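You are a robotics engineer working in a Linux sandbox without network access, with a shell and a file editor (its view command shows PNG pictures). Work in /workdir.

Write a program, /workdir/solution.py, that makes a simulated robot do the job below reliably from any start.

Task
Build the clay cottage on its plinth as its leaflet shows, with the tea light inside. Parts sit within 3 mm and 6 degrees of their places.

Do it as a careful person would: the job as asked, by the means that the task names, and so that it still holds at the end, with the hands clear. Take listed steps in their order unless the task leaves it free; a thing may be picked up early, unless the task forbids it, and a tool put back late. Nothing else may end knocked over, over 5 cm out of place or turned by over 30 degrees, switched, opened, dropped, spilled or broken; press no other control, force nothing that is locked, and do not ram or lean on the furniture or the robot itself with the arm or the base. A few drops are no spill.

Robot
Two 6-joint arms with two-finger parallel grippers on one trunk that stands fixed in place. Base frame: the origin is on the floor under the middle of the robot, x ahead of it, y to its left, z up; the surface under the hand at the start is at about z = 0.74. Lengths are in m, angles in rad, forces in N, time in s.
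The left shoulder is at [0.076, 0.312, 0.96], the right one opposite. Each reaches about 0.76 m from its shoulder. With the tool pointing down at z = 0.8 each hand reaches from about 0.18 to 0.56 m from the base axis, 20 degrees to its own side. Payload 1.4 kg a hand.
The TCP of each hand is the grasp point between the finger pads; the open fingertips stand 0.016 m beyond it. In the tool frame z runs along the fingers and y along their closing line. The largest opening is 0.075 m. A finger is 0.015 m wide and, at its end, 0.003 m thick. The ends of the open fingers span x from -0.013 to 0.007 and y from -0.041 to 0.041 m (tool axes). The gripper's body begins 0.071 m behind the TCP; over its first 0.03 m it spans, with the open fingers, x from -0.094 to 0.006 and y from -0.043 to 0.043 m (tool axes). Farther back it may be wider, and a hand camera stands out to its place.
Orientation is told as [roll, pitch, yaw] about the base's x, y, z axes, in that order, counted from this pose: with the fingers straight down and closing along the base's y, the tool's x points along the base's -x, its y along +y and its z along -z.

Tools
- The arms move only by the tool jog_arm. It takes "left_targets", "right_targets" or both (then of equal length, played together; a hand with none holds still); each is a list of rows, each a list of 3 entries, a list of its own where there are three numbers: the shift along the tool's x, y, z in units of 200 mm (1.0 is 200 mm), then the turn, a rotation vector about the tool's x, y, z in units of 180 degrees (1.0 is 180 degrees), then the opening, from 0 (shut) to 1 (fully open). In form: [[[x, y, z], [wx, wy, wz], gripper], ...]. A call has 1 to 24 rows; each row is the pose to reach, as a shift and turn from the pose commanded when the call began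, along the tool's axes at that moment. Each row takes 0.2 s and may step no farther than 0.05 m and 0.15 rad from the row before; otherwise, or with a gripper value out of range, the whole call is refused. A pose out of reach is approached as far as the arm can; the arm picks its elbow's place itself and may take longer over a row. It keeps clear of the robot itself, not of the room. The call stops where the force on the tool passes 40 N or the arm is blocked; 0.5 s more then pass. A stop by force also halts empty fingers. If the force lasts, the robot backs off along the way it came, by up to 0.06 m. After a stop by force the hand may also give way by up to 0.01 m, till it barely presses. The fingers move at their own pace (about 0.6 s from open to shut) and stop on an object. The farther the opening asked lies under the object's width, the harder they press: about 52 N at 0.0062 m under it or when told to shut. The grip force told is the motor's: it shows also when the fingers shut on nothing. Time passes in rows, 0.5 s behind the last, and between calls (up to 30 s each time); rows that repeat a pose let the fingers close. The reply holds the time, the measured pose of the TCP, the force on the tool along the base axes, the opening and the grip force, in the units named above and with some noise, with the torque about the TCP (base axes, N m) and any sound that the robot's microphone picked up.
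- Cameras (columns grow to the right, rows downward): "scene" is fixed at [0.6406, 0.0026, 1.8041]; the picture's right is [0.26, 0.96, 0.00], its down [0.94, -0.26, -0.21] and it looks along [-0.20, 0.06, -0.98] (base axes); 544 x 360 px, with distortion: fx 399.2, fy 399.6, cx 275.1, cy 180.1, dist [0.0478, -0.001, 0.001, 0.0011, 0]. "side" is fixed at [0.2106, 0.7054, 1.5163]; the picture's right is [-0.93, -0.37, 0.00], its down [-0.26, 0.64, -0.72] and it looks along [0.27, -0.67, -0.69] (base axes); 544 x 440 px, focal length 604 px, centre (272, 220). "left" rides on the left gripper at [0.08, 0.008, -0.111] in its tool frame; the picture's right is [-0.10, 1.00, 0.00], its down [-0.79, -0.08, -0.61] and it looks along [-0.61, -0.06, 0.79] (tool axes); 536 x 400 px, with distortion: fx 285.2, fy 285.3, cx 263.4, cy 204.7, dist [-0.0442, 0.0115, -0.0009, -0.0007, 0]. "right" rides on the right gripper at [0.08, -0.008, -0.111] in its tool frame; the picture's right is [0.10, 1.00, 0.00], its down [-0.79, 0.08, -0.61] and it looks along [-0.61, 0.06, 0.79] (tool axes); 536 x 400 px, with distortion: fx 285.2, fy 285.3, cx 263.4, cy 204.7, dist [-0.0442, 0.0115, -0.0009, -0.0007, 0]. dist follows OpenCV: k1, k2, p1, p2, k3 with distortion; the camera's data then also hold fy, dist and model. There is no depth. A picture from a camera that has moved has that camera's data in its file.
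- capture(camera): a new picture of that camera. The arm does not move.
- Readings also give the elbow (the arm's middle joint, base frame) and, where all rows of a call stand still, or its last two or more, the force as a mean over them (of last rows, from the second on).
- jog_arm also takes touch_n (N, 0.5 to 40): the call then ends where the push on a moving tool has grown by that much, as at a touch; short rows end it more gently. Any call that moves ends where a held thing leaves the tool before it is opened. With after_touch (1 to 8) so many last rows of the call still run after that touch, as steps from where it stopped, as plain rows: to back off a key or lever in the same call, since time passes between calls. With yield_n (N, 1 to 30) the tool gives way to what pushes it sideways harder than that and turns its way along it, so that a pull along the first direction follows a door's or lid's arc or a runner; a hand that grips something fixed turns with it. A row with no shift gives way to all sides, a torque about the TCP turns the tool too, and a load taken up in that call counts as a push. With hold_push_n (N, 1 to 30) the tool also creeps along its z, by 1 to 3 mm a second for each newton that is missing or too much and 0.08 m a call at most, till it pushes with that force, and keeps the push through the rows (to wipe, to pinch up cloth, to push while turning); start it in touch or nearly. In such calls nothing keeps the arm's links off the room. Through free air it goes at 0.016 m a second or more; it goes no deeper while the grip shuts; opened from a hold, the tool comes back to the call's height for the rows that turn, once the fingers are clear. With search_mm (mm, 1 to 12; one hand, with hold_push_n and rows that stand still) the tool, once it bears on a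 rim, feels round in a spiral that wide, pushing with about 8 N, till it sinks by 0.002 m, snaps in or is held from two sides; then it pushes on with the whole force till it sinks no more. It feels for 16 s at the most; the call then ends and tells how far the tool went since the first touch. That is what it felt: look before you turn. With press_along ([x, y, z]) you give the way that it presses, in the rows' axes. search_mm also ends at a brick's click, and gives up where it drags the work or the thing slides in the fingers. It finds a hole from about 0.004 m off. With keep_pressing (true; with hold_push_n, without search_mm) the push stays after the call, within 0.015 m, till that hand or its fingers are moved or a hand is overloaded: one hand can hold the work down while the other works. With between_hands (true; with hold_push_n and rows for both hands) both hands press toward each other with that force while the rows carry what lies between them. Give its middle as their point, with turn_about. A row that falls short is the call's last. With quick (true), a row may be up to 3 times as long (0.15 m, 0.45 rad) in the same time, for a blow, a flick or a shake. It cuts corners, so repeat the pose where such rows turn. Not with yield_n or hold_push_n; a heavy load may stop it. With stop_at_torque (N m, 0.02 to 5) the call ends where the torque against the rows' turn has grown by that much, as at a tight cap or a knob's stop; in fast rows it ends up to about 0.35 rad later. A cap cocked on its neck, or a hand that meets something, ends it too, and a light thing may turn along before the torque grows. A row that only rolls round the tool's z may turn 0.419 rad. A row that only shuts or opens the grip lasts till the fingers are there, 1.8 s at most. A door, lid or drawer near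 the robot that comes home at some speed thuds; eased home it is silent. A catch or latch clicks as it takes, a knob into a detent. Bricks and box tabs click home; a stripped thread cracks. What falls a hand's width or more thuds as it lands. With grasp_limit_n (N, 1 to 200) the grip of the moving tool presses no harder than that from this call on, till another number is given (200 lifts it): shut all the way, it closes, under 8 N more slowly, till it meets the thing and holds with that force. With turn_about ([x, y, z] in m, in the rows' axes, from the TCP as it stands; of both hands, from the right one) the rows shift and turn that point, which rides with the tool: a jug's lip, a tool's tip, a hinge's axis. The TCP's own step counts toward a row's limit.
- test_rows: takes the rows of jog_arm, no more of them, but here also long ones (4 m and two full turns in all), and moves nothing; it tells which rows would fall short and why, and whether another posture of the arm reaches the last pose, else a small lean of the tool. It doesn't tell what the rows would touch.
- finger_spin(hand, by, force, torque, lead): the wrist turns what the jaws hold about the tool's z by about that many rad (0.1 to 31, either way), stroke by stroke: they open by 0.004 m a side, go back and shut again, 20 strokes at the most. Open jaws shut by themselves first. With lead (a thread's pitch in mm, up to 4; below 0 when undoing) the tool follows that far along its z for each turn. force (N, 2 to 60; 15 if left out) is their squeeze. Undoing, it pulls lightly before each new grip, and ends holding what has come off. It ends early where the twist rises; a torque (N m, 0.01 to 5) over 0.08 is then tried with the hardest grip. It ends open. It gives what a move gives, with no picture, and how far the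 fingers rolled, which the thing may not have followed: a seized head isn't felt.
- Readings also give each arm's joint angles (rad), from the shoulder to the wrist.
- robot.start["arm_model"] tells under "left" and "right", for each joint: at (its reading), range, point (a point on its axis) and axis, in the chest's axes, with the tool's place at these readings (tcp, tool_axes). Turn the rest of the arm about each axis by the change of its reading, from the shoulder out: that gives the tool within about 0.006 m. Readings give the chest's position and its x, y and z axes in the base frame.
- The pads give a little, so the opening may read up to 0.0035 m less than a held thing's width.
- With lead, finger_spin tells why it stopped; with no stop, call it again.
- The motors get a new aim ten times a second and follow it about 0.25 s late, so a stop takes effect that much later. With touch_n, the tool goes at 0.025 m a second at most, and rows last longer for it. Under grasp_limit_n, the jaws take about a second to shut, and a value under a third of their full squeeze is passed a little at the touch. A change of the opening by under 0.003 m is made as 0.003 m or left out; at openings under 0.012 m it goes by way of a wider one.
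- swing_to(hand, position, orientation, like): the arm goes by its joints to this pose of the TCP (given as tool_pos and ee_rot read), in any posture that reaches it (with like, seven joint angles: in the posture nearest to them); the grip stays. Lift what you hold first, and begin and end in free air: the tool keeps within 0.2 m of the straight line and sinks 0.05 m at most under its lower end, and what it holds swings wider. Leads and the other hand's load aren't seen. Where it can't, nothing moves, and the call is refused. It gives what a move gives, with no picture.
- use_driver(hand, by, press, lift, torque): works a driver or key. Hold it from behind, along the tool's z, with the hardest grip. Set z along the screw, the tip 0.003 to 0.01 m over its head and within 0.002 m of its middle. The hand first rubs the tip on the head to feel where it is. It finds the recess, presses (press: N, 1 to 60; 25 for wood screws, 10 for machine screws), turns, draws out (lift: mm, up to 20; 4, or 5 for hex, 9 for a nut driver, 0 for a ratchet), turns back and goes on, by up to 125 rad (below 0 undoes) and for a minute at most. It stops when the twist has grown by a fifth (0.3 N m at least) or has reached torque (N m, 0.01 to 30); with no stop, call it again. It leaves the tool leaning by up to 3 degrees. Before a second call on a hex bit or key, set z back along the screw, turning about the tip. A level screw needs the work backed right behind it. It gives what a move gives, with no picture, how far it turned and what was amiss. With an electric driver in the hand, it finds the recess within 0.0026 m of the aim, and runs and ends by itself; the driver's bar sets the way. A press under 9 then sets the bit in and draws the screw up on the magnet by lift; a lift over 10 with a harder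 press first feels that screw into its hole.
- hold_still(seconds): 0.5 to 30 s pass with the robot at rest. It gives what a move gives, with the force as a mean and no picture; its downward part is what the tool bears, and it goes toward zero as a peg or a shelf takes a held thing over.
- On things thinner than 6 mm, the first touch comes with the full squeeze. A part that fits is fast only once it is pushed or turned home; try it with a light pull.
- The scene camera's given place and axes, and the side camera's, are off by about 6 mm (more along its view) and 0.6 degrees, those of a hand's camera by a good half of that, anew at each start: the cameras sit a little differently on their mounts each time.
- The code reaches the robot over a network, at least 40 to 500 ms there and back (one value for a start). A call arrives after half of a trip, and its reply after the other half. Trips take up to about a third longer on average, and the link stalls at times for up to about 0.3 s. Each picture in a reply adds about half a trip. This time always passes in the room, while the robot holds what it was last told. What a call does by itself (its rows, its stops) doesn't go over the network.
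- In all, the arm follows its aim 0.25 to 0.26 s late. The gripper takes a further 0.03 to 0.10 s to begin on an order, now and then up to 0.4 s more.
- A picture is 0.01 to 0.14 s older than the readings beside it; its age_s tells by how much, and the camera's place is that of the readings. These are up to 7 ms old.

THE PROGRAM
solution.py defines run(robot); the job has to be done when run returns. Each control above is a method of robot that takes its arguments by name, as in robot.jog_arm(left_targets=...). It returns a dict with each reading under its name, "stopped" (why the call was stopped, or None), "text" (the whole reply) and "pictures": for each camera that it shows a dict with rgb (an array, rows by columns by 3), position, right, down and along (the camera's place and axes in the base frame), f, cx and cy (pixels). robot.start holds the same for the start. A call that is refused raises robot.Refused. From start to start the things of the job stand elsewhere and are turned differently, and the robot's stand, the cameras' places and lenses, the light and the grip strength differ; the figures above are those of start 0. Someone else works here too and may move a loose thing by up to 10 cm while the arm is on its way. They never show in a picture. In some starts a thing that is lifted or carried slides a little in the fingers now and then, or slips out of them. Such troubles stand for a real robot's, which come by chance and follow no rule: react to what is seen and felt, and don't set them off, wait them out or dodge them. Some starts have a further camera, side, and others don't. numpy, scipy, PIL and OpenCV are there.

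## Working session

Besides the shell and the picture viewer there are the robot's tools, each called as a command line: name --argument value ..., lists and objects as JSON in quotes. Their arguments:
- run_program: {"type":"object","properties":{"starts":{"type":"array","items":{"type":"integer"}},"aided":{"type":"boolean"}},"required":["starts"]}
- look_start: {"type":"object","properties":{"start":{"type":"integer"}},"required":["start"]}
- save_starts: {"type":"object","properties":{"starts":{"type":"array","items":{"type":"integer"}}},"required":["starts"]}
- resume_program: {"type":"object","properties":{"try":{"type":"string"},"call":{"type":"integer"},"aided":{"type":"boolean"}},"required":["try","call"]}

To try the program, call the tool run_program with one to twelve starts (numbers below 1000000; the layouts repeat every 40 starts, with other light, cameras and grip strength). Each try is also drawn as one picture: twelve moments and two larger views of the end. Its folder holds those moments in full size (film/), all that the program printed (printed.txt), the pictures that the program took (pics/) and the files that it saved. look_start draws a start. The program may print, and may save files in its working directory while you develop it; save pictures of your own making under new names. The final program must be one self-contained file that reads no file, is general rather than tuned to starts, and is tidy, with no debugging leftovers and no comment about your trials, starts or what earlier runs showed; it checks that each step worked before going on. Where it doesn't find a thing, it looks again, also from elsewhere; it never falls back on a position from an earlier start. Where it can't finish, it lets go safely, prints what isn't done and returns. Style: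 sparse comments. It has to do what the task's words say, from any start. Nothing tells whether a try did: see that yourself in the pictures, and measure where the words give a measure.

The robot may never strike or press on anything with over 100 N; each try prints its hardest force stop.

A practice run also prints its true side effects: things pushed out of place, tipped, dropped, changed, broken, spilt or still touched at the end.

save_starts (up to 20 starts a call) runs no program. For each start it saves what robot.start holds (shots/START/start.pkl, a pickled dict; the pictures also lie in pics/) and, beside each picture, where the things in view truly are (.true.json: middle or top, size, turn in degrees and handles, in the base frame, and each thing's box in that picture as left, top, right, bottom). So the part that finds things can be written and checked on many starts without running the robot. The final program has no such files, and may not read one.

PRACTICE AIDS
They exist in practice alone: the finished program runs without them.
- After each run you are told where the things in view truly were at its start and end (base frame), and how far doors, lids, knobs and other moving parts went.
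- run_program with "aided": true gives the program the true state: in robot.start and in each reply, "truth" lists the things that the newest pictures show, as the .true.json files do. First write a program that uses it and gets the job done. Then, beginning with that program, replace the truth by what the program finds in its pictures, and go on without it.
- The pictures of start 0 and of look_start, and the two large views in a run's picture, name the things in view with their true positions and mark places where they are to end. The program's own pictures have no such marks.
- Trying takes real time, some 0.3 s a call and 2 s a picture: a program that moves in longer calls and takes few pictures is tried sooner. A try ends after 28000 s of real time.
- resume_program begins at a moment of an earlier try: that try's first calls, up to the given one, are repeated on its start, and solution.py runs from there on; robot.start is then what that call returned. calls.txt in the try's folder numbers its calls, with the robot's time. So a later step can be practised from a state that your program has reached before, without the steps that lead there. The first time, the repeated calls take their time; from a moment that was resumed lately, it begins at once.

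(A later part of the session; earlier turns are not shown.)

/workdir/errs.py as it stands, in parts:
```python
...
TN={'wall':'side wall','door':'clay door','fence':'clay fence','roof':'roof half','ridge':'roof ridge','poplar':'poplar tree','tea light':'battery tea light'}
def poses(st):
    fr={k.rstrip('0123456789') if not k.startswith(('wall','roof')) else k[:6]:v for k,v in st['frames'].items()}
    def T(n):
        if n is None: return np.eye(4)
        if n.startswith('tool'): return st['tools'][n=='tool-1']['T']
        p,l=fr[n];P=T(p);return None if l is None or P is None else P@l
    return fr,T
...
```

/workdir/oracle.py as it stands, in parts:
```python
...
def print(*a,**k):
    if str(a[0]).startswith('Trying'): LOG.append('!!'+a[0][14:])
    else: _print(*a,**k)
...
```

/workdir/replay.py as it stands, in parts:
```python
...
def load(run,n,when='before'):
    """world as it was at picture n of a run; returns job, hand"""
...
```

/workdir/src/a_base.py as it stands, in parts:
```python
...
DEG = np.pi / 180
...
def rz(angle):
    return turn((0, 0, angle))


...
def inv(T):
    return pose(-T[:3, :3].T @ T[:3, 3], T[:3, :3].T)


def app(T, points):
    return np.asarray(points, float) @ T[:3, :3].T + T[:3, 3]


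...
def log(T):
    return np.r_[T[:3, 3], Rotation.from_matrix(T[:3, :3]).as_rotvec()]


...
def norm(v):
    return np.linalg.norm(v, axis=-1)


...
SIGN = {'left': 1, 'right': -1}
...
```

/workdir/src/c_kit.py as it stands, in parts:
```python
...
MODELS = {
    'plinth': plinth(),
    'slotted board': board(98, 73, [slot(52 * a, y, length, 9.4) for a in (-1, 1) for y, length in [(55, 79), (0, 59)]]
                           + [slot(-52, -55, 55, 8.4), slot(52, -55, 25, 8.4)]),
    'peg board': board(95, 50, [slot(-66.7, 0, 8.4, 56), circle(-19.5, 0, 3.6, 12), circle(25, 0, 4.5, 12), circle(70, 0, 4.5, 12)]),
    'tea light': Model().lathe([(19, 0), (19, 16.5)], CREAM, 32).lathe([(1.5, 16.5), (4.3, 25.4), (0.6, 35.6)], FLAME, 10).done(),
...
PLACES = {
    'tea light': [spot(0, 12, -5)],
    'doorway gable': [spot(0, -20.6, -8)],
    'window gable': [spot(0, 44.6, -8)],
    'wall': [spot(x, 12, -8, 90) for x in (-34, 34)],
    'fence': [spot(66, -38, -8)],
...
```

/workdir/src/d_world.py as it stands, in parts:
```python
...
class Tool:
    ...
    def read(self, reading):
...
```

```bash
cd /workdir && cat cmp.py errs.py summ.py; ls runs | tail -15; for r in runs/023_*; do echo $r; grep -E "FEEL (pop|rnd|chi)" $r/log.txt | cut -c1-200; done
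```

```text
# cmp.py RUN part from to : believed vs true centre of a part, in the plinth's frame (aided runs)
exec(open('/workdir/replay.py').read())
np.set_printoptions(precision=1,suppress=True,linewidth=200)
TN={'wall':'side wall','door':'clay door','fence':'clay fence','roof':'roof half','ridge':'roof ridge','poplar':'poplar tree','tea light':'battery tea light'}
run=glob.glob('/workdir/runs/'+sys.argv[1])[0].split('/')[-1];S=pickle.load(open(f'/workdir/runs/{run}/log.pkl','rb'));pl=None
for e in S:
    pl=next((x for x in e['truth'] or [] if x['name']=='cottage plinth'),pl)
    if not int(sys.argv[3])<=e['n']<=int(sys.argv[4]): continue
    j,h,_=load(run,e['n'],'after');w=j.world;p=w[sys.argv[2]]
    if not p.known: continue
    V=p.model.verts;c=app(p.T,(V.min(0)+V.max(0))/2);pc=app(w.plinth.T,(0,0,-0.007));R=w.plinth.T[:3,:3]
    t=[x for x in e['truth'] if x['name']==TN.get(p.kind,p.kind)]
    if not t: continue
    t=min(t,key=lambda x:norm(x['centre']-c));Rt=rz(pl['yaw']*DEG)
    b,tt=R.T@(c-pc)*1e3,Rt.T@(np.array(t['centre'])-pl['centre'])*1e3
    print(e['n'],e['side'][0],'believed',b,'tilt %.0f'%(np.arccos((R.T@p.T[:3,2])[2])/DEG),'true',tt,t['tilt'],'err',b-tt,'plinth err',(pc-pl['centre'])*1e3,'%.1f %.1f'%(heading(w.plinth.T)/DEG-pl['yaw'],np.arccos(R[2,2])/DEG))
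# errs.py RUNS : looks after which a part's believed centre (rel. plinth) is off the truth, or was moved much
exec(open('/workdir/replay.py').read())
np.set_printoptions(precision=1,suppress=True,linewidth=200)
TN={'wall':'side wall','door':'clay door','fence':'clay fence','roof':'roof half','ridge':'roof ridge','poplar':'poplar tree','tea light':'battery tea light'}
def poses(st):
    fr={k.rstrip('0123456789') if not k.startswith(('wall','roof')) else k[:6]:v for k,v in st['frames'].items()}
    def T(n):
        if n is None: return np.eye(4)
        if n.startswith('tool'): return st['tools'][n=='tool-1']['T']
        p,l=fr[n];P=T(p);return None if l is None or P is None else P@l
    return fr,T
def err(st,name,truth,pl):
    fr,T=poses(st);P,B=T(name),T('plinth');kind=name.rstrip(' 12')
    t=[x for x in truth if x['name']==TN.get(kind,kind)]
    if P is None or B is None or not t: return None
    V=MODELS[kind].verts;c=app(P,(V.min(0)+V.max(0))/2);t=min(t,key=lambda x:norm(x['centre']-c))
    return P[:3,:3].T@B[:3,:3]@(B[:3,:3].T@(c-app(B,(0,0,-0.007)))-rz(pl['yaw']*DEG).T@(np.array(t['centre'])-pl['centre']))*1e3
if __name__=='__main__':
  for d in sorted(sum([glob.glob('/workdir/runs/'+a+'*') for a in sys.argv[1:]],[])):
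    S=pickle.load(open(d+'/log.pkl','rb'));pl=None
    for e in S:
        pl=next((x for x in e['truth'] or [] if x['name']=='cottage plinth'),pl)
        for h in e['after']['hands']:
            if h[1] and pl:
                a,b=poses(e['before'])[0][h[1]][1],poses(e['after'])[0][h[1]][1];m=log(inv(a)@b)*[1e3,1e3,1e3,57,57,57]
                if norm(m[:3])>2.6 or norm(m[3:])>3: print(d[-11:],e['n'],h[1],'own' if poses(e['after'])[0][h[1]][0]=='tool%d'%SIGN[e['side']] else 'other',m,'err',err(e['before'],h[1],e['truth'],pl),err(e['after'],h[1],e['truth'],pl))
import sys,re,glob
for d in sorted(glob.glob('/workdir/runs/%s*'%sys.argv[1])):
    out=[];first=None;last=0
    for l in open(d+'/log.txt'):
        w=l.split()
        if len(w)<2: continue
        m=re.search(r'#(\d+)',l)
        if m: last=int(m.group(1))
        if w[1]=='IN': out.append('%s%s'%(w[2],'' if w[4]=='1' else ':'+w[4]))
        elif w[1]=='DONE' and w[-1]!='True': out.append('~')
        elif w[1]=='TROUBLE': out.append('[#%d %s]'%(last,' '.join(w[4:])[4:34]))
        elif w[1] in('SLIDE','FETCH','RELAY','STRAIGHTEN','REFUSED'): out.append(w[1]+'#%d'%last)
        elif w[1]=='TEXT' and w[2]!='None': out.append('STOP#%d'%last)
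        elif w[1]=='END': out.append(l.strip())
        elif 'Traceback' in l: out.append('CRASH')
    print(d.split('/')[-1],' '.join(out))
022_start6
022_start7
022_start9
023_start13
023_start14
023_start15
023_start16
023_start17
023_start18
023_start19
023_start20
023_start21
023_start22
023_start43
023_start68
runs/023_start13
1364   FEEL chi (1, 1) (0.5 0.9 11.7 t-0.1 l0.0) (0.8 -0.3 0.6 t-0.1 l0.1) (0.3 0.2 0.6 t-0.0 l-0.0) seen (0.8 0.4 2.0 t0.0 l0.1) pl 0.0
1485   FEEL rnd (1, 1) (-0.7 1.1 12.0 t-0.0 l-0.1) (-0.3 -1.0 6.6 t-0.0 l0.2) seen (-0.9 0.5 7.3 t-0.0 l-0.0) pl 0.0
1496   FEEL rnd (1, 1) (-1.8 -1.2 12.2 t0.1 l0.4) (-1.3 -1.5 7.6 t-0.0 l0.2) seen (-1.4 -0.9 8.4 t0.0 l0.2) pl 0.1
1506   FEEL rnd (1, 1) (-2.1 0.0 11.8 t-0.2 l0.6) (-1.6 1.6 7.2 t-0.1 l-0.3) seen (-2.3 2.9 7.3 t0.3 l-0.3) pl 0.0
1518   FEEL rnd (1, 1) (-1.9 -0.7 13.0 t0.1 l0.1) (-1.4 1.8 7.0 t-0.1 l-0.1) seen (0.4 2.7 7.3 t-0.8 l-0.2) pl 0.0
1531   FEEL rnd (1, 1) (-1.0 -0.9 10.7 t-0.1 l0.3) (-0.5 0.0 1.9 t-0.0 l-0.3) (0.4 -0.2 -1.1 t-0.3 l-0.1) seen (0.0 0.6 -0.7 t-0.4 l-0.2) pl 0.0
1604   FEEL pop (1, 1) (0.6 1.7 8.2 t-0.2 l-0.4) (0.3 0.7 2.2 t-0.1 l-0.2) (0.8 0.7 0.1 t-0.0 l-0.3) seen (0.4 0.4 1.8 t0.0 l-0.3) pl 0.1
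runs/023_start14
runs/023_start15
1309   FEEL chi (1, 1) (1.8 0.4 11.1 t-0.0 l0.2) (-0.5 -0.5 3.2 t0.1 l-0.2) (0.2 0.3 0.1 t-0.0 l-0.1) seen (0.6 0.3 0.3 t0.3 l-0.4) pl 0.0
1383   FEEL rnd (1, 1) (0.3 -0.6 11.5 t-0.1 l0.1) (0.4 0.6 3.3 t-0.0 l-0.1) (1.6 -0.6 -1.6 t-0.4 l0.0) seen (0.2 -0.8 -0.8 t0.0 l-0.0) pl 0.0
1458   FEEL pop (1, 1) (-0.1 -1.4 10.2 t-0.2 l0.2) (1.0 -0.9 3.0 t-0.1 l0.1) (1.2 0.5 -0.0 t-0.2 l-0.1) seen (-1.5 0.2 0.6 t0.4 l0.3) pl 0.1
runs/023_start16
1589   FEEL chi (1, 1) (-1.0 -0.6 14.1 t0.2 l-0.0) (-0.5 -0.0 3.9 t0.4 l0.0) (2.6 -1.4 -0.5 t-0.4 l0.0) seen (1.2 -0.7 0.7 t-1.1 l-0.0) pl 0.1
1698   FEEL pop (1, 1) (0.0 0.6 11.2 t-0.1 l0.0) (0.1 0.9 7.6 t0.0 l-0.3) seen (-0.2 2.2 8.7 t-0.2 l-0.4) pl 0.0
1708   FEEL pop (1, 1) (1.8 1.3 10.3 t-0.5 l-0.3) (0.8 3.0 8.9 t-0.1 l-0.6) seen (1.1 3.9 9.2 t-0.0 l-0.5) pl 0.0
1717   FEEL pop (1, 1) (2.8 -0.8 10.8 t-0.4 l0.1) (0.8 0.9 8.3 t0.1 l-0.3) seen (0.8 1.9 8.8 t-0.1 l-0.4) pl 0.0
1729   FEEL pop (1, 1) (0.6 1.7 11.4 t-0.1 l-0.0) (-0.1 2.8 9.1 t0.0 l-0.4) seen (-0.3 2.4 9.3 t0.2 l-0.0) pl 0.0
1741   FEEL pop (1, 1) (1.4 0.2 11.2 t-0.3 l0.3) (-0.3 -0.6 2.9 t0.0 l-0.0) (-0.6 -1.0 0.2 t0.2 l0.2) seen (-0.6 -0.8 1.0 t-0.1 l0.4) pl 0.0
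1817   FEEL rnd (1, 1) (-0.1 -0.2 9.8 t0.1 l-0.1) (2.1 -0.5 8.2 t-0.6 l0.2) seen (2.7 -1.0 8.7 t-0.5 l0.0) pl 0.1
1835   FEEL rnd (1, 1) (0.8 -0.1 11.0 t-0.2 l0.0) (1.5 -1.0 7.9 t-0.6 l0.2) seen (2.1 -0.4 7.6 t-0.4 l-0.0) pl 0.0
1852   FEEL rnd (1, 1) (2.1 -1.2 12.6 t-0.2 l0.5) (-0.9 0.9 7.2 t0.3 l-0.1) seen (0.5 0.9 7.7 t0.1 l-0.3) pl 0.0
1868   FEEL rnd (1, 1) (4.3 -1.5 13.2 t-0.4 l0.2) (3.0 -0.3 8.4 t-0.3 l-0.1) seen (3.8 -0.6 9.2 t-0.3 l-0.2) pl 0.0
1886   FEEL rnd (1, 1) (1.4 -0.9 11.4 t-0.0 l0.1) (1.0 0.1 7.6 t-0.3 l0.1) seen (1.7 -0.4 8.1 t-0.2 l0.0) pl 0.0
1905   FEEL rnd (1, 1) (1.2 0.6 11.3 t-0.4 l-0.2) (0.3 0.4 7.8 t0.0 l-0.1) seen (1.0 -0.4 7.8 t0.1 l-0.1) pl 0.0
1971   FEEL rnd (1, 1) (0.9 0.5 10.7 t0.1 l-0.0) (2.1 -0.6 8.0 t-0.5 l-0.0) seen (3.6 -0.6 8.5 t-0.6 l-0.1) pl 0.0
1992   FEEL rnd (1, 1) (0.4 -0.4 10.8 t-0.0 l-0.1) (-0.1 0.3 4.9 t-0.3 l0.1) (-0.9 0.4 -0.5 t0.1 l-0.1) seen (0.8 0.1 1.2 t0.0 l-0.2) pl 0.0
runs/023_start17
runs/023_start18
1396   FEEL chi (1, 1) (0.9 1.4 11.0 t-0.1 l-0.1) (-0.6 -0.4 3.6 t0.4 l0.2) (0.1 0.2 0.5 t0.2 l0.0) seen (-0.2 1.0 0.1 t-0.0 l0.2) pl 0.0
1470   FEEL rnd (1, 1) (1.1 -0.2 11.5 t-0.0 l-0.0) (0.8 0.4 6.5 t-0.1 l0.1) seen (1.4 -0.9 7.0 t-0.1 l0.2) pl 0.0
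1484   FEEL rnd (1, 1) (1.9 -0.5 11.8 t-0.2 l0.2) (0.4 0.6 6.9 t-0.0 l-0.0) seen (-0.7 -1.3 7.2 t0.0 l0.2) pl 0.0
1496   FEEL rnd (1, 1) (1.0 -2.8 10.8 t-0.1 l0.1) (0.6 -1.8 6.0 t0.1 l0.1) seen (1.5 -2.3 7.0 t0.8 l0.1) pl 0.0
1510   FEEL rnd (1, 1) (-0.5 3.6 13.1 t-0.3 l-0.4) (-1.7 1.3 6.1 t-0.2 l0.2) seen (-0.4 0.3 6.1 t-0.2 l0.2) pl 0.0
1524   FEEL rnd (1, 1) (-0.1 -1.7 10.4 t-0.2 l0.0) (0.2 0.4 4.6 t0.2 l-0.1) (-0.3 0.5 -2.3 t0.0 l0.0) seen (0.6 0.8 -1.0 t0.8 l-0.2) pl 0.0
1600   FEEL pop (1, 1) (-1.7 0.1 8.0 t0.2 l0.2) (0.2 -0.3 2.3 t-0.0 l0.0) (1.0 0.7 0.7 t-0.2 l0.1) seen (0.2 1.1 0.8 t-0.4 l-0.4) pl 0.8
runs/023_start19
1256   FEEL chi (1, 1) (2.2 0.6 11.5 t-0.3 l0.0) (-0.4 0.6 1.0 t0.2 l0.0) (0.3 0.1 -1.0 t0.0 l-0.1) seen (0.6 0.6 -0.2 t-0.2 l0.0) pl 0.0
1329   FEEL rnd (1, 1) (0.1 2.6 10.1 t0.2 l-0.1) (0.2 -0.2 6.3 t0.2 l0.0) seen (-0.0 -0.3 7.4 t-0.4 l0.1) pl 0.0
1340   FEEL rnd (1, 1) (-0.8 0.2 11.3 t0.5 l0.1) (0.1 -1.0 3.1 t0.2 l0.2) (0.4 -0.1 -1.6 t-0.2 l-0.0) seen (0.8 0.3 -1.0 t0.3 l-0.0) pl 0.0
1396   FEEL pop (1, 1) (1.1 -3.3 8.6 t-0.5 l0.9) (0.4 -0.7 -0.5 t-0.2 l0.1) (0.0 -1.2 -0.6 t-0.1 l0.4) seen (0.6 -2.2 0.7 t0.1 l0.3) pl 0.7
runs/023_start20
1391   FEEL chi (1, 1) (0.2 -0.8 9.6 t0.0 l0.4) (-0.1 0.3 4.3 t-0.0 l-0.2) (-0.6 -1.9 0.2 t0.1 l0.3) seen (-0.4 -1.4 -0.2 t0.2 l0.8) pl 0.1
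1467   FEEL pop (1, 1) (-0.5 -0.6 10.5 t-0.3 l0.2) (-1.4 -0.5 1.4 t0.0 l-0.0) (-0.5 -0.3 0.1 t0.1 l-0.1) seen (0.3 0.3 0.2 t-0.0 l0.1) pl 0.1
1538   FEEL rnd (1, 1) (-1.0 0.3 9.6 t0.4 l-0.1) (-0.2 0.6 7.2 t-0.1 l-0.4) seen (-0.0 1.0 7.4 t0.3 l-0.6) pl 0.0
1550   FEEL rnd (1, 1) (1.0 -0.1 11.9 t0.1 l-0.1) (0.5 0.2 7.5 t-0.2 l-0.3) seen (-0.3 1.4 7.6 t0.6 l-1.0) pl 0.0
1563   FEEL rnd (1, 1) (-0.0 0.6 12.2 t0.2 l-0.3) (-1.3 -1.3 7.9 t-0.0 l-0.1) seen (-1.1 -0.7 8.3 t0.1 l-0.1) pl 0.0
1574   FEEL rnd (1, 1) (0.7 3.1 12.2 t-0.6 l-0.2) (-1.5 0.9 8.5 t0.0 l0.0) seen (-2.9 2.2 8.7 t-0.2 l0.5) pl 0.0
1587   FEEL rnd (1, 1) (3.9 3.9 12.2 t-0.5 l-0.3) (0.9 0.7 8.0 t0.0 l-0.2) seen (0.0 -0.1 8.0 t0.7 l-0.4) pl 0.0
1602   FEEL rnd (1, 1) (2.5 2.4 11.3 t-0.2 l-0.2) (0.1 -0.4 2.7 t0.1 l0.2) (0.8 -1.4 0.1 t-0.0 l0.3) seen (0.0 0.4 0.9 t0.2 l0.1) pl 0.0
runs/023_start21
1316   FEEL chi (1, 1) (2.2 0.7 8.8 t-0.3 l-0.1) (-0.1 0.4 2.4 t0.2 l0.0) (0.0 -0.6 0.0 t-0.0 l0.0) seen (0.7 0.2 -0.1 t0.1 l0.0) pl 0.1
1396   FEEL rnd (1, 1) (-0.2 -0.8 12.5 t0.2 l0.3) (-0.2 -0.4 7.7 t0.1 l0.2) seen (-0.4 1.4 7.5 t0.1 l0.1) pl 0.0
1405   FEEL rnd (1, 1) (-0.7 0.3 12.5 t0.0 l0.2) (-0.9 -0.7 8.0 t-0.0 l0.2) seen (-0.7 1.7 7.8 t-0.1 l-0.2) pl 0.0
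1415   FEEL rnd (1, 1) (-1.1 -1.3 13.5 t0.1 l0.3) (-1.0 1.1 8.5 t0.0 l-0.5) seen (0.1 2.5 7.8 t-0.4 l-0.7) pl 0.0
1425   FEEL rnd (1, 1) (-1.0 3.3 10.2 t-0.0 l-0.3) (-1.2 2.2 8.4 t0.1 l-0.4) seen (-0.8 4.5 7.7 t0.2 l-0.8) pl 0.0
1435   FEEL rnd (1, 1) (-0.6 0.8 12.6 t-0.1 l-0.4) (-1.2 -1.0 7.0 t0.2 l0.0) seen (0.0 0.3 3.1 t-0.1 l-0.4) pl 0.0
1481   FEEL pop (1, 1) (0.0 0.8 10.7 t-0.2 l-0.2) (-0.5 -0.6 7.5 t-0.1 l0.1) seen (-0.6 -0.5 8.9 t-0.2 l0.1) pl 0.1
1491   FEEL pop (1, 1) (-0.6 0.2 12.2 t0.1 l0.1) (-0.6 -0.5 3.9 t0.1 l0.3) (-0.5 -1.3 1.3 t0.2 l0.2) seen (0.4 0.6 0.1 t-0.7 l-0.2) pl 0.0
runs/023_start22
1474   FEEL chi (1, 1) (0.7 -0.5 6.3 t-0.2 l0.1) (-1.0 -0.1 1.7 t-0.3 l-0.0) (-0.9 1.3 -0.2 t-0.1 l-0.1) seen (-0.1 0.3 1.4 t-0.0 l-0.0) pl 0.0
1548   FEEL rnd (1, 1) (1.1 -2.0 10.1 t-0.3 l0.1) (-0.8 0.3 3.7 t-0.1 l-0.4) (0.3 0.4 -0.1 t-0.3 l-0.2) seen (1.1 -0.4 -0.0 t-0.2 l-0.1) pl 0.0
1650   FEEL pop (1, 1) (0.1 -1.1 10.2 t-0.1 l-0.2) (-0.2 0.3 5.1 t0.2 l-0.5) (-0.6 -0.8 -0.5 t0.3 l-0.0) seen (0.8 0.2 -0.0 t0.1 l-0.8) pl 0.1
runs/023_start43
1261   FEEL chi (1, 1) (1.7 0.7 9.3 t-0.2 l-0.1) (0.5 -0.2 2.7 t-0.1 l0.0) (-0.0 0.6 0.7 t0.0 l-0.0) seen (1.6 0.6 1.0 t-0.6 l-0.0) pl 0.0
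1324   FEEL rnd (1, 1) (0.0 -1.8 9.5 t0.2 l0.3) (-0.6 0.1 6.9 t-0.0 l-0.1) seen (-1.4 -0.4 7.2 t0.0 l-0.1) pl 0.1
1341   FEEL rnd (1, 1) (-1.6 -0.5 11.2 t0.1 l-0.1) (-1.1 0.1 4.7 t0.1 l-0.1) (0.2 -0.2 -0.6 t-0.2 l0.3) seen (0.5 0.0 0.1 t1.1 l0.4) pl 0.1
1399   FEEL pop (1, 1) (2.6 -0.9 9.8 t-0.2 l0.3) (1.4 0.5 2.2 t-0.1 l-0.2) (-1.2 -0.3 0.4 t-0.2 l0.1) seen (0.0 -0.2 0.2 t-0.3 l-0.0) pl 0.1
runs/023_start68
```

```bash
cd /workdir && cat replay.py; grep -nE "INSERT (round|pop)|FEEL (rnd|pop)|PLACE (round|pop)" runs/023_start16/log.txt | head -30; sed -n '/PLACE poplar/,/DONE poplar/p' runs/023_start16/log.txt | cut -c1-170
```

```text
exec(open('/workdir/dev2.py').read())
for f in ['src/h_plan.py','src/i_job.py']: exec(compile(open('/workdir/'+f).read(),f,'exec'))
class Rep(Still):
    def capture(s,camera): return {'pictures':{camera:s.pic}}
_logs={}
def picfile(run,n):
    fs=sorted(glob.glob(f'/workdir/runs/{run}/pics/*.png'),key=lambda f:(int(f.split('/')[-1].split('_')[0]),f))
    return fs[n-4+len([f for f in fs if '/000_' in f])]
def load(run,n,when='before'):
    """world as it was at picture n of a run; returns job, hand"""
    if run not in _logs: _logs[run]=pickle.load(open(f'/workdir/runs/{run}/log.pkl','rb'))
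    e=[x for x in _logs[run] if x['n']==n][0];r=Rep(0);r.pic=loadpic(picfile(run,n))
    r.start['pictures']['scene']=loadpic(f'/workdir/runs/{run}/pics/000_scene.png')
    j=Job(r);w=j.world;st=e[when];w.filter.P=np.float64(e['before']['P']);w.top=st['top']
    tools={'tool%d'%h.s:h.tool for h in w.hands}
    for k,o in enumerate(w.filter.owners):
        if isinstance(o,Frame):
            p,l=st['frames'][o.name+str(k)];o.local=l;o.parent=None if p is None else tools.get(p) or w[p]
    for h,t,(op,held,cl) in zip(w.hands,st['tools'],st['hands']):
        vars(h.tool).update(t);h.opening=op;h.body.model=gripper_at(round(op*1e4));h.held=w[held] if held else None
        if cl is not None: h.camera.cloth=cl
    return j,{h.side:h for h in w.hands}.get(e['side']),e
def wire(v,blocks,im,scale=2,col=(0,255,255),flip=True):
    if flip: im=im[::-1,::-1].copy()
    for b in blocks:
        V=app(inv(v.camera.T)@b.T,b.model.verts);uv=v.lens.bend(v.lens.pixel(V))
        for a,c in {tuple(x) for x in b.model.ends}:
            if min(V[a,2],V[c,2])>0.03: cv2.line(im,tuple(np.int32((uv[a]+.5)*scale)),tuple(np.int32((uv[c]+.5)*scale)),col,1,cv2.LINE_AA)
    return im[::-1,::-1].copy() if flip else im
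536:1657 PLACE poplar in hand [-3.2 -0.5 -2.2 0.8 0.2 -0.0] pitch 30
544:1690 INSERT poplar 11
549:1698   FEEL pop (1, 1) (0.0 0.6 11.2 t-0.1 l0.0) (0.1 0.9 7.6 t0.0 l-0.3) seen (-0.2 2.2 8.7 t-0.2 l-0.4) pl 0.0
554:1708   FEEL pop (1, 1) (1.8 1.3 10.3 t-0.5 l-0.3) (0.8 3.0 8.9 t-0.1 l-0.6) seen (1.1 3.9 9.2 t-0.0 l-0.5) pl 0.0
559:1717   FEEL pop (1, 1) (2.8 -0.8 10.8 t-0.4 l0.1) (0.8 0.9 8.3 t0.1 l-0.3) seen (0.8 1.9 8.8 t-0.1 l-0.4) pl 0.0
564:1729   FEEL pop (1, 1) (0.6 1.7 11.4 t-0.1 l-0.0) (-0.1 2.8 9.1 t0.0 l-0.4) seen (-0.3 2.4 9.3 t0.2 l-0.0) pl 0.0
569:1741   FEEL pop (1, 1) (1.4 0.2 11.2 t-0.3 l0.3) (-0.3 -0.6 2.9 t0.0 l-0.0) (-0.6 -1.0 0.2 t0.2 l0.2) seen (-0.6 -0.8 1.0 t-0.1 l0.4) pl 0.0
584:1786 PLACE round tree in hand [2.2 -0.2 -0.1 -2.2 1.4 -0.0] pitch 37
589:1803 INSERT round tree 11
594:1817   FEEL rnd (1, 1) (-0.1 -0.2 9.8 t0.1 l-0.1) (2.1 -0.5 8.2 t-0.6 l0.2) seen (2.7 -1.0 8.7 t-0.5 l0.0) pl 0.1
599:1835   FEEL rnd (1, 1) (0.8 -0.1 11.0 t-0.2 l0.0) (1.5 -1.0 7.9 t-0.6 l0.2) seen (2.1 -0.4 7.6 t-0.4 l-0.0) pl 0.0
604:1852   FEEL rnd (1, 1) (2.1 -1.2 12.6 t-0.2 l0.5) (-0.9 0.9 7.2 t0.3 l-0.1) seen (0.5 0.9 7.7 t0.1 l-0.3) pl 0.0
609:1868   FEEL rnd (1, 1) (4.3 -1.5 13.2 t-0.4 l0.2) (3.0 -0.3 8.4 t-0.3 l-0.1) seen (3.8 -0.6 9.2 t-0.3 l-0.2) pl 0.0
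614:1886   FEEL rnd (1, 1) (1.4 -0.9 11.4 t-0.0 l0.1) (1.0 0.1 7.6 t-0.3 l0.1) seen (1.7 -0.4 8.1 t-0.2 l0.0) pl 0.0
619:1905   FEEL rnd (1, 1) (1.2 0.6 11.3 t-0.4 l-0.2) (0.3 0.4 7.8 t0.0 l-0.1) seen (1.0 -0.4 7.8 t0.1 l-0.1) pl 0.0
625:1946 PLACE round tree in hand [-0.1 -0.2 -0.2 -0.1 0.0 0.0] pitch 40
630:1958 INSERT round tree 11
635:1971   FEEL rnd (1, 1) (0.9 0.5 10.7 t0.1 l-0.0) (2.1 -0.6 8.0 t-0.5 l-0.0) seen (3.6 -0.6 8.5 t-0.6 l-0.1) pl 0.0
640:1992   FEEL rnd (1, 1) (0.4 -0.4 10.8 t-0.0 l-0.1) (-0.1 0.3 4.9 t-0.3 l0.1) (-0.9 0.4 -0.5 t0.1 l-0.1) seen (0.8 0.1 1.2 t0.0 l-0.2) pl 0.0
1657 PLACE poplar in hand [-3.2 -0.5 -2.2 0.8 0.2 -0.0] pitch 30
1666   #329 R  
1666   #330 L  lag[-0.8 -0.5  2.1] PL:149/0.93/1.00 pop:89/0.79/0.97
1666   #331 R  
1666   #332 L  lag[-0.7 -0.4  2.1] PL:149/0.92/1.00 pop:89/0.94/0.98
1684   #333 R   PL:460/0.88/1.00 pop:34/0.97/1.00
1690   #334 R at[-0.1 0.0 21.0 0.0 -0.1 0.1]  PL:461/0.86/1.00
1690   #335 L at[0.5 0.2 20.8 -0.1 -0.1 0.1]  PL:262/0.90/1.00 pop:89/0.83/0.96
1690 INSERT poplar 11
1693   #336 R at[0.0 -0.0 10.8 0.0 0.0 -0.3]  PL:457/0.88/0.99
1693   #337 L at[0.0 0.6 11.2 -0.0 -0.1 -0.2]  PL:249/0.93/1.00 pop:89/0.83/0.96
1698   #338 R at[0.1 2.4 9.3 0.6 0.0 0.2]  PL:456/0.87/1.00
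1698   #339 L at[-0.2 2.2 8.7 0.4 -0.2 0.2]  PL:242/0.92/1.00 pop:89/0.87/0.96
1698   FEEL pop (1, 1) (0.0 0.6 11.2 t-0.1 l0.0) (0.1 0.9 7.6 t0.0 l-0.3) seen (-0.2 2.2 8.7 t-0.2 l-0.4) pl 0.0
1703   #340 R at[0.7 0.6 10.0 0.2 -0.2 0.1]  PL:462/0.86/1.00
1703   #341 L at[1.8 1.3 10.3 0.3 -0.5 0.1]  PL:248/0.93/1.00 pop:89/0.93/0.96
1708   #342 R at[0.7 3.3 10.0 0.6 -0.2 0.1]  PL:466/0.88/0.99
1708   #343 L at[1.1 3.9 9.2 0.5 -0.0 0.1]  PL:243/0.91/1.00 pop:89/0.87/0.95
1708   FEEL pop (1, 1) (1.8 1.3 10.3 t-0.5 l-0.3) (0.8 3.0 8.9 t-0.1 l-0.6) seen (1.1 3.9 9.2 t-0.0 l-0.5) pl 0.0
1712   #344 R at[1.2 -1.2 11.6 0.0 -0.1 0.6]  PL:465/0.88/0.99
1712   #345 L at[2.8 -0.8 10.8 -0.1 -0.4 0.5]  PL:251/0.93/1.00 pop:89/0.92/0.96
1717   #346 R at[1.5 -0.0 9.7 0.1 -0.0 0.5]  PL:463/0.87/1.00
1717   #347 L at[0.8 1.9 8.8 0.4 -0.1 0.5]  PL:242/0.91/1.00 pop:88/0.79/0.97
1717   FEEL pop (1, 1) (2.8 -0.8 10.8 t-0.4 l0.1) (0.8 0.9 8.3 t0.1 l-0.3) seen (0.8 1.9 8.8 t-0.1 l-0.4) pl 0.0
1723   #348 R at[-0.6 1.7 12.8 0.4 -0.0 0.1]  PL:462/0.88/1.00
1723   #349 L at[0.6 1.7 11.4 0.0 -0.1 0.1]  PL:245/0.91/1.00 pop:88/0.79/0.95
1729   #350 R at[0.5 2.1 9.7 0.2 -0.1 0.1]  PL:462/0.89/1.00
1729   #351 L at[-0.3 2.4 9.3 0.0 0.2 0.2]  PL:241/0.93/1.00 pop:88/0.90/0.96
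1729   FEEL pop (1, 1) (0.6 1.7 11.4 t-0.1 l-0.0) (-0.1 2.8 9.1 t0.0 l-0.4) seen (-0.3 2.4 9.3 t0.2 l-0.0) pl 0.0
1733   #352 R at[0.0 -0.6 11.2 -0.2 -0.0 -1.0]  PL:462/0.89/0.99
1733   #353 L at[1.4 0.2 11.2 -0.3 -0.3 -1.0]  PL:249/0.93/1.00 pop:88/0.78/0.96
1741   #354 R at[0.2 -0.7 1.8 -0.1 -0.0 -0.9]  PL:461/0.88/1.00
1741   #355 L at[-0.6 -0.8 1.0 -0.4 -0.1 -0.7]  PL:232/0.92/1.00 pop:74/0.72/0.96
1741   FEEL pop (1, 1) (1.4 0.2 11.2 t-0.3 l0.3) (-0.3 -0.6 2.9 t0.0 l-0.0) (-0.6 -1.0 0.2 t0.2 l0.2) seen (-0.6 -0.8 1.0 t-0.1 l0.4) pl 0.0
1741 IN pop 11 5
1746   OPEN pop [-0.2  0.   1.3] [0.4 0.  0. ]
1750   #356 R at[-0.1 -0.1 0.1 0.3 -0.1 -0.7]  PL:473/0.87/1.00 pop:74/0.86/0.99
1750   #357 L at[-0.2 -0.2 0.2 0.1 0.1 -0.7]  PL:180/0.97/1.00 pop:115/0.93/1.00
1750 DONE poplar [-0.2 -0.2 0.2 0.1 0.1 -0.7] True
```

```bash
cd /workdir && cat > trees.py <<'EOF'
exec(open('/workdir/errs.py').read().split("if __name__")[0])
for d in sorted(sum([glob.glob('/workdir/runs/'+a+'*') for a in sys.argv[1:]],[])):
    S=pickle.load(open(d+'/log.pkl','rb'));pl=None;print(d[-11:])
    for i,e in enumerate(S):
        pl=next((x for x in e['truth'] or [] if x['name']=='cottage plinth'),pl)
        for h in e['after']['hands']:
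            if h[1] in('poplar','round tree') and pl:
                fr,T=poses(e['after'])
                if fr[h[1]][0]!='tool%d'%SIGN[e['side']]: continue
                P,B=T(h[1]),T('plinth');t=[x for x in e['truth'] if x['name']==TN.get(h[1],h[1])]
                if not t: continue
                V=MODELS[h[1]].verts;m=(V.min(0)+V.max(0))/2;pc=PLACES[h[1]][0][:3,3]
                b=(app(inv(B)@P,m)-m-pc)*1e3;tt=(rz(pl['yaw']*DEG).T@(np.array(t[0]['centre'])-pl['centre'])+(0,0,-0.007)-m-pc)*1e3
                foot=(app(inv(B)@P,(0,0,0))-pc)*1e3
                if b[2]<15 and norm(b[:2])<10: print(' ',e['n'],h[1][:3],'bel',b,'foot',foot[:2],'true',tt,'tilt',t[0]['tilt'],'err',b-tt,'cam',(inv(B)@T(e['side']))[:3,2]*10)
EOF
python3 trees.py 023
```

```text
023_start13
  256 rou bel [-0.3  1.3 12. ] foot [-0.3  1.3] true [-0.1  2.1 12. ] tilt 0 err [-0.2 -0.8 -0. ] cam [ 4.9  0.5 -8.7]
  258 rou bel [-0.7  0.7  7.3] foot [-0.7  0.7] true [-0.7  0.8  8. ] tilt 0 err [ 0.  -0.1 -0.7] cam [ 4.9  0.5 -8.7]
  260 rou bel [-2.  -0.3 12.2] foot [-2.1 -0.5] true [-2.6  0.1 13. ] tilt 0 err [ 0.6 -0.4 -0.8] cam [ 4.9  0.4 -8.7]
  262 rou bel [-1.6 -0.3  8.4] foot [-1.6 -0.3] true [-1.7  0.4  9. ] tilt 0 err [ 0.1 -0.7 -0.6] cam [ 4.9  0.5 -8.7]
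  264 rou bel [-1.9  1.  11.8] foot [-1.9  0.7] true [-2.   1.4 12. ] tilt 0 err [ 0.1 -0.4 -0.2] cam [ 4.9  0.5 -8.7]
  266 rou bel [-1.1  3.4  7.3] foot [-1.2  3.6] true [-1.7  3.6  8. ] tilt 1 err [ 0.6 -0.2 -0.7] cam [ 5.   0.6 -8.7]
  268 rou bel [-2. -0. 13.] foot [-2.  -0.1] true [-2.6  0.1 13. ] tilt 1 err [ 0.6 -0.2 -0. ] cam [ 5.   0.5 -8.7]
  270 rou bel [1.  2.4 7.3] foot [1.4 2.4] true [0.8 2.4 8. ] tilt 1 err [ 0.2  0.  -0.7] cam [ 5.   0.5 -8.6]
  272 rou bel [-1.2 -0.4 10.7] foot [-1.2 -0.5] true [-1.3 -0.5 11. ] tilt 0 err [ 0.1  0.1 -0.3] cam [ 4.9  0.5 -8.7]
  274 rou bel [ 0.1  0.5 -0.7] foot [0.2 0.6] true [0.2 1.1 0. ] tilt 1 err [-0.1 -0.6 -0.7] cam [ 5.   0.6 -8.6]
  288 pop bel [1.  1.2 8.2] foot [1.2 1.4] true [0.3 0.8 7. ] tilt 1 err [0.7 0.4 1.2] cam [-6.4 -2.9 -7.1]
  290 pop bel [0.5 0.1 1.8] foot [0.5 0.3] true [-0.3 -0.4  1. ] tilt 0 err [0.8 0.6 0.8] cam [-6.5 -2.9 -7. ]
023_start14
023_start15
  277 rou bel [ 0.3 -0.6 11.5] foot [ 0.3 -0.6] true [ 0.7 -0.6 12. ] tilt 2 err [-0.5 -0.  -0.5] cam [ 5.3  0.6 -8.5]
  279 rou bel [ 0.2 -0.8 -0.8] foot [ 0.2 -0.8] true [ 0.7 -0.6  0. ] tilt 2 err [-0.5 -0.3 -0.8] cam [ 5.3  0.6 -8.5]
  293 pop bel [ 0.2  1.3 10.2] foot [0.1 1.4] true [0.5 1.4 9. ] tilt 1 err [-0.3 -0.1  1.2] cam [-6.2 -0.6 -7.8]
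  295 pop bel [ 1.3 -0.3  0.6] foot [ 1.5 -0.2] true [ 0.6 -0.8  0. ] tilt 1 err [0.6 0.5 0.6] cam [-6.2 -0.6 -7.8]
023_start16
  337 pop bel [ 0.2  0.6 11.2] foot [0.2 0.6] true [ 2.   1.4 11. ] tilt 1 err [-1.9 -0.7  0.2] cam [ 9.2 -0.6 -3.8]
  339 pop bel [0.4 1.9 8.7] foot [0.5 2.1] true [2.8 2.6 8. ] tilt 1 err [-2.4 -0.6  0.7] cam [ 9.2 -0.5 -3.8]
  341 pop bel [ 1.8  0.5 10.3] foot [2.2 0.6] true [4.2 0.8 9. ] tilt 1 err [-2.4 -0.3  1.3] cam [ 9.2 -0.6 -3.8]
  343 pop bel [2.2 3.  9.2] foot [2.3 3.3] true [4.7 3.  8. ] tilt 1 err [-2.5 -0.1  1.2] cam [ 9.2 -0.6 -3.9]
  345 pop bel [ 2.1 -1.5 10.8] foot [ 2.4 -1.7] true [ 4.7 -1.1 10. ] tilt 1 err [-2.5 -0.4  0.8] cam [ 9.2 -0.5 -3.9]
  347 pop bel [1.2 1.2 8.8] foot [1.4 1.5] true [4.  1.8 8. ] tilt 1 err [-2.8 -0.6  0.8] cam [ 9.2 -0.5 -3.9]
  349 pop bel [ 1.   1.4 11.4] foot [1.1 1.4] true [ 4.   1.8 11. ] tilt 1 err [-2.9 -0.4  0.4] cam [ 9.2 -0.6 -3.9]
  351 pop bel [0.7 2.2 9.3] foot [0.6 2.3] true [2.8 2.6 8. ] tilt 1 err [-2.1 -0.3  1.3] cam [ 9.2 -0.5 -3.9]
  353 pop bel [ 1.2 -0.1 11.2] foot [ 1.4 -0.3] true [ 3.5 -0.4 10. ] tilt 1 err [-2.2  0.3  1.2] cam [ 9.2 -0.8 -3.9]
  355 pop bel [-0.8 -0.3  1. ] foot [-0.8 -0.5] true [1.3 0.2 0. ] tilt 1 err [-2.1 -0.5  1. ] cam [ 9.2 -0.7 -3.9]
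  369 rou bel [0.1 0.2 9.8] foot [0.1 0.2] true [ 2.2 -0.8 10. ] tilt 5 err [-2.1  1.1 -0.2] cam [-9.9 -0.7 -1.4]
  371 rou bel [-2.   1.8  8.7] foot [-2.2  1.9] true [0.8 0.9 8. ] tilt 6 err [-2.8  0.9  0.7] cam [-9.9 -0.7 -1.3]
  373 rou bel [-0.7  0.3 11. ] foot [-0.8  0.4] true [ 1.  -0.1 11. ] tilt 5 err [-1.7  0.4  0. ] cam [-9.9 -0.7 -1.4]
  375 rou bel [-1.6  1.1  7.6] foot [-1.8  1.1] true [ 1.  -0.1  8. ] tilt 6 err [-2.7  1.2 -0.4] cam [-9.9 -0.7 -1.3]
  377 rou bel [-1.6  1.6 12.6] foot [-1.6  1.9] true [ 0.8  0.9 12. ] tilt 5 err [-2.4  0.7  0.6] cam [-9.9 -0.7 -1.4]
  379 rou bel [-0.8 -0.6  7.7] foot [-0.8 -0.7] true [ 1.5 -2.   7. ] tilt 5 err [-2.3  1.4  0.7] cam [-9.9 -0.7 -1.4]
  381 rou bel [-3.4  2.7 13.2] foot [-3.5  2.9] true [-0.4  1.6 12. ] tilt 5 err [-3.   1.1  1.2] cam [-9.9 -0.7 -1.4]
  383 rou bel [-3.2  1.9  9.2] foot [-3.4  1.9] true [-0.2  0.7  8. ] tilt 5 err [-3.1  1.3  1.2] cam [-9.9 -0.7 -1.4]
  385 rou bel [-1.1  1.3 11.4] foot [-1.1  1.3] true [ 1.  -0.1 11. ] tilt 5 err [-2.1  1.4  0.4] cam [-9.9 -0.6 -1.4]
  387 rou bel [-1.4  0.9  8.1] foot [-1.4  0.9] true [ 1.  -0.1  8. ] tilt 5 err [-2.4  1.   0.1] cam [-9.9 -0.6 -1.3]
  389 rou bel [-1.2 -0.1 11.3] foot [-1.3 -0.1] true [ 1.2 -1.1 10. ] tilt 5 err [-2.4  0.9  1.3] cam [-9.9 -0.7 -1.4]
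  391 rou bel [-0.8  0.8  7.8] foot [-0.8  0.7] true [2.  0.1 7. ] tilt 5 err [-2.8  0.6  0.8] cam [-9.9 -0.7 -1.4]
  399 rou bel [-1.  -0.1 10.7] foot [-1.  -0.2] true [ 1.2 -1.1 10. ] tilt 4 err [-2.2  0.9  0.7] cam [-9.8 -0.8 -1.6]
  401 rou bel [-3.   1.8  8.5] foot [-3.2  1.9] true [-0.2  0.7  8. ] tilt 4 err [-2.8  1.1  0.5] cam [-9.9 -0.7 -1.5]
  403 rou bel [-0.3  0.5 10.8] foot [-0.3  0.5] true [ 2.   0.1 10. ] tilt 4 err [-2.3  0.4  0.8] cam [-9.9 -0.7 -1.6]
  405 rou bel [-0.8  0.2  1.2] foot [-0.8  0.2] true [ 2.2 -0.8  1. ] tilt 4 err [-3.   1.1  0.2] cam [-9.8 -0.8 -1.6]
023_start17
023_start18
  302 rou bel [ 1.  -0.2 11.5] foot [ 1.1 -0.2] true [ 0.8 -0.5 12. ] tilt 3 err [ 0.2  0.3 -0.5] cam [ 5.   0.6 -8.7]
  304 rou bel [ 1.3 -0.8  7. ] foot [ 1.4 -0.9] true [ 1.7 -0.8  8. ] tilt 3 err [-0.4  0.  -1. ] cam [ 5.   0.6 -8.6]
  306 rou bel [ 1.8 -0.4 11.8] foot [ 1.9 -0.5] true [ 1.7 -0.8 13. ] tilt 3 err [ 0.1  0.4 -1.2] cam [ 5.   0.6 -8.6]
  308 rou bel [-0.7 -1.3  7.2] foot [-0.7 -1.3] true [-0.5 -1.   8. ] tilt 3 err [-0.1 -0.3 -0.8] cam [ 5.   0.6 -8.7]
  310 rou bel [ 1.  -2.8 10.8] foot [ 1.  -2.8] true [ 0.9 -2.7 12. ] tilt 3 err [ 0.1 -0.1 -1.2] cam [ 5.   0.7 -8.6]
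  312 rou bel [ 1.8 -2.2  7. ] foot [ 1.5 -2.3] true [ 2.2 -2.2  8. ] tilt 3 err [-0.4 -0.1 -1. ] cam [ 5.   0.6 -8.7]
  314 rou bel [-0.6  3.4 13.1] foot [-0.5  3.6] true [-0.8  3.5 14. ] tilt 2 err [ 0.2 -0.1 -0.9] cam [ 5.1  0.7 -8.6]
  316 rou bel [-0.5  0.4  6.1] foot [-0.4  0.3] true [-0.1 -0.1  7. ] tilt 3 err [-0.3  0.4 -0.9] cam [ 5.1  0.6 -8.6]
  318 rou bel [-0.2 -1.7 10.4] foot [-0.1 -1.7] true [ 0.4 -1.4 11. ] tilt 3 err [-0.6 -0.3 -0.6] cam [ 5.1  0.7 -8.6]
  320 rou bel [ 0.9  0.7 -1. ] foot [0.6 0.8] true [1.2 0.5 0. ] tilt 2 err [-0.3  0.3 -1. ] cam [ 5.1  0.8 -8.6]
  334 pop bel [ 0.6 -1.4  8. ] foot [ 0.8 -1.5] true [ 0.8 -0.4  8. ] tilt 0 err [-0.2 -1.   0. ] cam [-7.9 -0.4 -6.1]
  336 pop bel [-0.7 -0.5  0.8] foot [-1.1 -0.4] true [1.2 0.5 0. ] tilt 0 err [-2.  -1.   0.8] cam [-7.9 -0.5 -6.1]
023_start19
  266 rou bel [ 1.   2.3 10.1] foot [1.  2.4] true [ 1.9  2.2 11. ] tilt 1 err [-0.9  0.1 -0.9] cam [ 5.9 -1.5 -7.9]
  268 rou bel [-0.3 -0.2  7.4] foot [-0.1 -0.3] true [ 0.4 -0.2  8. ] tilt 0 err [-0.6 -0.  -0.6] cam [ 5.9 -1.5 -7.9]
  270 rou bel [-0.5  0.5 11.3] foot [-0.7  0.5] true [ 0.2  0.8 12. ] tilt 1 err [-0.6 -0.3 -0.7] cam [ 5.8 -1.4 -8. ]
  272 rou bel [ 0.9 -0.  -1. ] foot [0.8 0. ] true [1.3 0.  0. ] tilt 1 err [-0.4 -0.  -1. ] cam [ 5.9 -1.4 -8. ]
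  287 pop bel [2.5 1.2 8.6] foot [3.  1.7] true [1.9 0.7 8. ] tilt 1 err [0.6 0.5 0.6] cam [-7.7 -0.5 -6.3]
  289 pop bel [1.8 1.  0.7] foot [2. 1.] true [1.  0.6 0. ] tilt 1 err [0.9 0.5 0.7] cam [-7.8 -0.6 -6.2]
023_start20
  251 pop bel [-0.7 -0.5 10.5] foot [-0.5 -0.6] true [-0.4 -0.4 10. ] tilt 0 err [-0.3 -0.1  0.5] cam [-6.  -0.6 -8. ]
  253 pop bel [0.3 0.3 0.2] foot [0.3 0.3] true [1.  0.1 0. ] tilt 1 err [-0.6  0.2  0.2] cam [-6.1 -0.5 -7.9]
  267 rou bel [-0.8 -0.3  9.6] foot [-0.9 -0.4] true [-0.6 -1.2 10. ] tilt 2 err [-0.2  0.9 -0.4] cam [ 4.8  0.6 -8.7]
  269 rou bel [-0.4  0.7  7.4] foot [-0.7  0.8] true [-0.2 -0.3  7. ] tilt 2 err [-0.2  0.9  0.4] cam [ 4.8  0.7 -8.7]
  271 rou bel [ 0.8  0.6 11.9] foot [0.8 0.6] true [ 0.7 -0.7 12. ] tilt 1 err [ 0.1  1.3 -0.1] cam [ 4.9  0.6 -8.7]
  273 rou bel [-0.7  0.7  7.6] foot [-1.1  0.9] true [-0.2 -0.3  7. ] tilt 1 err [-0.5  1.   0.6] cam [ 4.9  0.7 -8.7]
  275 rou bel [-0.3  0.4 12.2] foot [-0.4  0.5] true [ 0.7 -0.7 12. ] tilt 1 err [-1.   1.1  0.2] cam [ 5.   0.6 -8.6]
  277 rou bel [-0.3 -1.3  8.3] foot [-0.4 -1.3] true [ 0.3 -1.6  8. ] tilt 1 err [-0.6  0.3  0.3] cam [ 5.1  0.6 -8.6]
  279 rou bel [-1.6  2.6 12.2] foot [-1.5  2.8] true [-1.6  1.5 12. ] tilt 1 err [-0.1  1.1  0.2] cam [ 5.1  0.7 -8.6]
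  281 rou bel [-3.8 -0.   8.7] foot [-3.6 -0.1] true [-2.9 -1.2  8. ] tilt 1 err [-0.9  1.2  0.7] cam [ 5.   0.6 -8.6]
  283 rou bel [ 0.4  5.4 12.2] foot [0.5 5.5] true [ 2.   4.2 11. ] tilt 1 err [-1.6  1.1  1.2] cam [ 5.   0.7 -8.6]
  285 rou bel [ 0.4 -0.   8. ] foot [ 0.1 -0.1] true [ 1.6 -1.2  7. ] tilt 2 err [-1.2  1.1  1. ] cam [ 4.9  0.5 -8.7]
  287 rou bel [ 0.3  3.3 11.3] foot [0.4 3.4] true [ 1.1  2.4 10. ] tilt 1 err [-0.8  0.9  1.3] cam [ 5.   0.6 -8.6]
  289 rou bel [-0.2  0.4  0.9] foot [-0.2  0.4] true [ 0.7 -0.7  0. ] tilt 2 err [-0.9  1.1  0.9] cam [ 5.   0.5 -8.6]
023_start21
  270 rou bel [-0.2 -0.7 12.5] foot [-0.2 -0.8] true [-0.  -0.1 13. ] tilt 1 err [-0.2 -0.5 -0.5] cam [ 5.1  0.5 -8.6]
  272 rou bel [-0.3  1.4  7.5] foot [-0.4  1.4] true [0.1 2.1 8. ] tilt 2 err [-0.4 -0.7 -0.5] cam [ 5.1  0.5 -8.6]
  274 rou bel [-0.7  0.4 12.5] foot [-0.7  0.3] true [-0.4  0.8 13. ] tilt 1 err [-0.3 -0.4 -0.5] cam [ 5.1  0.5 -8.6]
  276 rou bel [-0.7  1.6  7.8] foot [-0.7  1.7] true [-0.8  1.7  8. ] tilt 2 err [ 0.1 -0.1 -0.2] cam [ 5.1  0.5 -8.6]
  278 rou bel [-1.1 -1.1 13.5] foot [-1.1 -1.3] true [-0.9 -0.5 14. ] tilt 1 err [-0.1 -0.6 -0.5] cam [ 5.   0.5 -8.6]
  280 rou bel [-0.   2.2  7.8] foot [0.1 2.5] true [0.1 2.1 8. ] tilt 2 err [-0.1  0.1 -0.2] cam [ 5.   0.6 -8.6]
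  282 rou bel [-1.   3.2 10.2] foot [-1.   3.3] true [-0.7  3.9 10. ] tilt 2 err [-0.3 -0.8  0.2] cam [ 5.   0.5 -8.6]
  284 rou bel [-0.7  4.1  7.7] foot [-0.8  4.5] true [-0.7  3.9  8. ] tilt 2 err [ 0.   0.2 -0.3] cam [ 5.   0.5 -8.7]
  286 rou bel [-0.6  0.7 12.6] foot [-0.6  0.8] true [-0.4  0.8 13. ] tilt 1 err [-0.2 -0.1 -0.4] cam [ 5.   0.5 -8.6]
  288 rou bel [-0.   0.1  3.1] foot [0.  0.3] true [-0.4  0.8  4. ] tilt 1 err [ 0.4 -0.7 -0.9] cam [ 5.   0.5 -8.7]
  302 pop bel [ 0.1  0.7 10.7] foot [0.3 0.7] true [ 0.1  0.5 10. ] tilt 0 err [0.1 0.2 0.7] cam [-6.2 -0.8 -7.8]
  304 pop bel [-0.8 -0.2  8.9] foot [-0.7 -0.3] true [-0.4 -0.9  9. ] tilt 0 err [-0.4  0.6 -0.1] cam [-6.2 -0.8 -7.8]
  306 pop bel [-0.5  0.4 12.2] foot [-0.5  0.4] true [-0.8  0.1 12. ] tilt 0 err [0.4 0.4 0.2] cam [-6.2 -0.8 -7.8]
  308 pop bel [0.1 0.5 0.1] foot [0.6 0.4] true [ 0.5 -0.4  0. ] tilt 0 err [-0.4  0.9  0.1] cam [-6.2 -0.8 -7.8]
023_start22
  287 rou bel [ 0.9 -1.9 10.1] foot [ 1.1 -2. ] true [ 0.8 -1.4 10. ] tilt 1 err [ 0.2 -0.5  0.1] cam [ 4.4  2.2 -8.7]
  289 rou bel [ 1.  -0.4 -0. ] foot [ 1.1 -0.4] true [ 1.7 -0.3  0. ] tilt 2 err [-0.7 -0.1 -0. ] cam [ 4.3  2.2 -8.7]
  307 pop bel [-1.  -0.7 10.2] foot [-0.9 -0.7] true [-0.9 -1.3 10. ] tilt 1 err [-0.2  0.6  0.2] cam [ 9.9 -0.5 -1.4]
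  309 pop bel [ 0.2 -0.9 -0. ] foot [ 0.6 -0.6] true [ 0.1 -1.2  0. ] tilt 1 err [ 0.   0.3 -0. ] cam [ 9.9 -0.6 -1.4]
023_start43
  265 rou bel [ 0.1 -1.7  9.5] foot [ 0.  -1.8] true [ 0.3 -1.8 11. ] tilt 1 err [-0.2  0.1 -1.5] cam [ 4.9  0.5 -8.7]
  267 rou bel [-1.4 -0.4  7.2] foot [-1.4 -0.4] true [-1.4 -0.8  8. ] tilt 1 err [ 0.   0.4 -0.8] cam [ 5.   0.5 -8.7]
  269 rou bel [-1.6 -0.6 11.2] foot [-1.6 -0.5] true [-1.4 -0.8 12. ] tilt 1 err [-0.1  0.2 -0.8] cam [ 5.   0.5 -8.7]
  271 rou bel [1.  0.1 0.1] foot [0.5 0. ] true [ 1.3 -0.   1. ] tilt 0 err [-0.3  0.2 -0.9] cam [ 5.   0.4 -8.7]
  285 pop bel [2.6 0.2 9.8] foot [2.7 0. ] true [ 3.6  1.5 10. ] tilt 1 err [-1.1 -1.3 -0.2] cam [-3.5 -3.8 -8.5]
  287 pop bel [-0.  -0.3  0.2] foot [ 0.1 -0.2] true [0.9 0.7 0. ] tilt 1 err [-0.9 -1.   0.2] cam [-3.5 -3.8 -8.6]
023_start68
```

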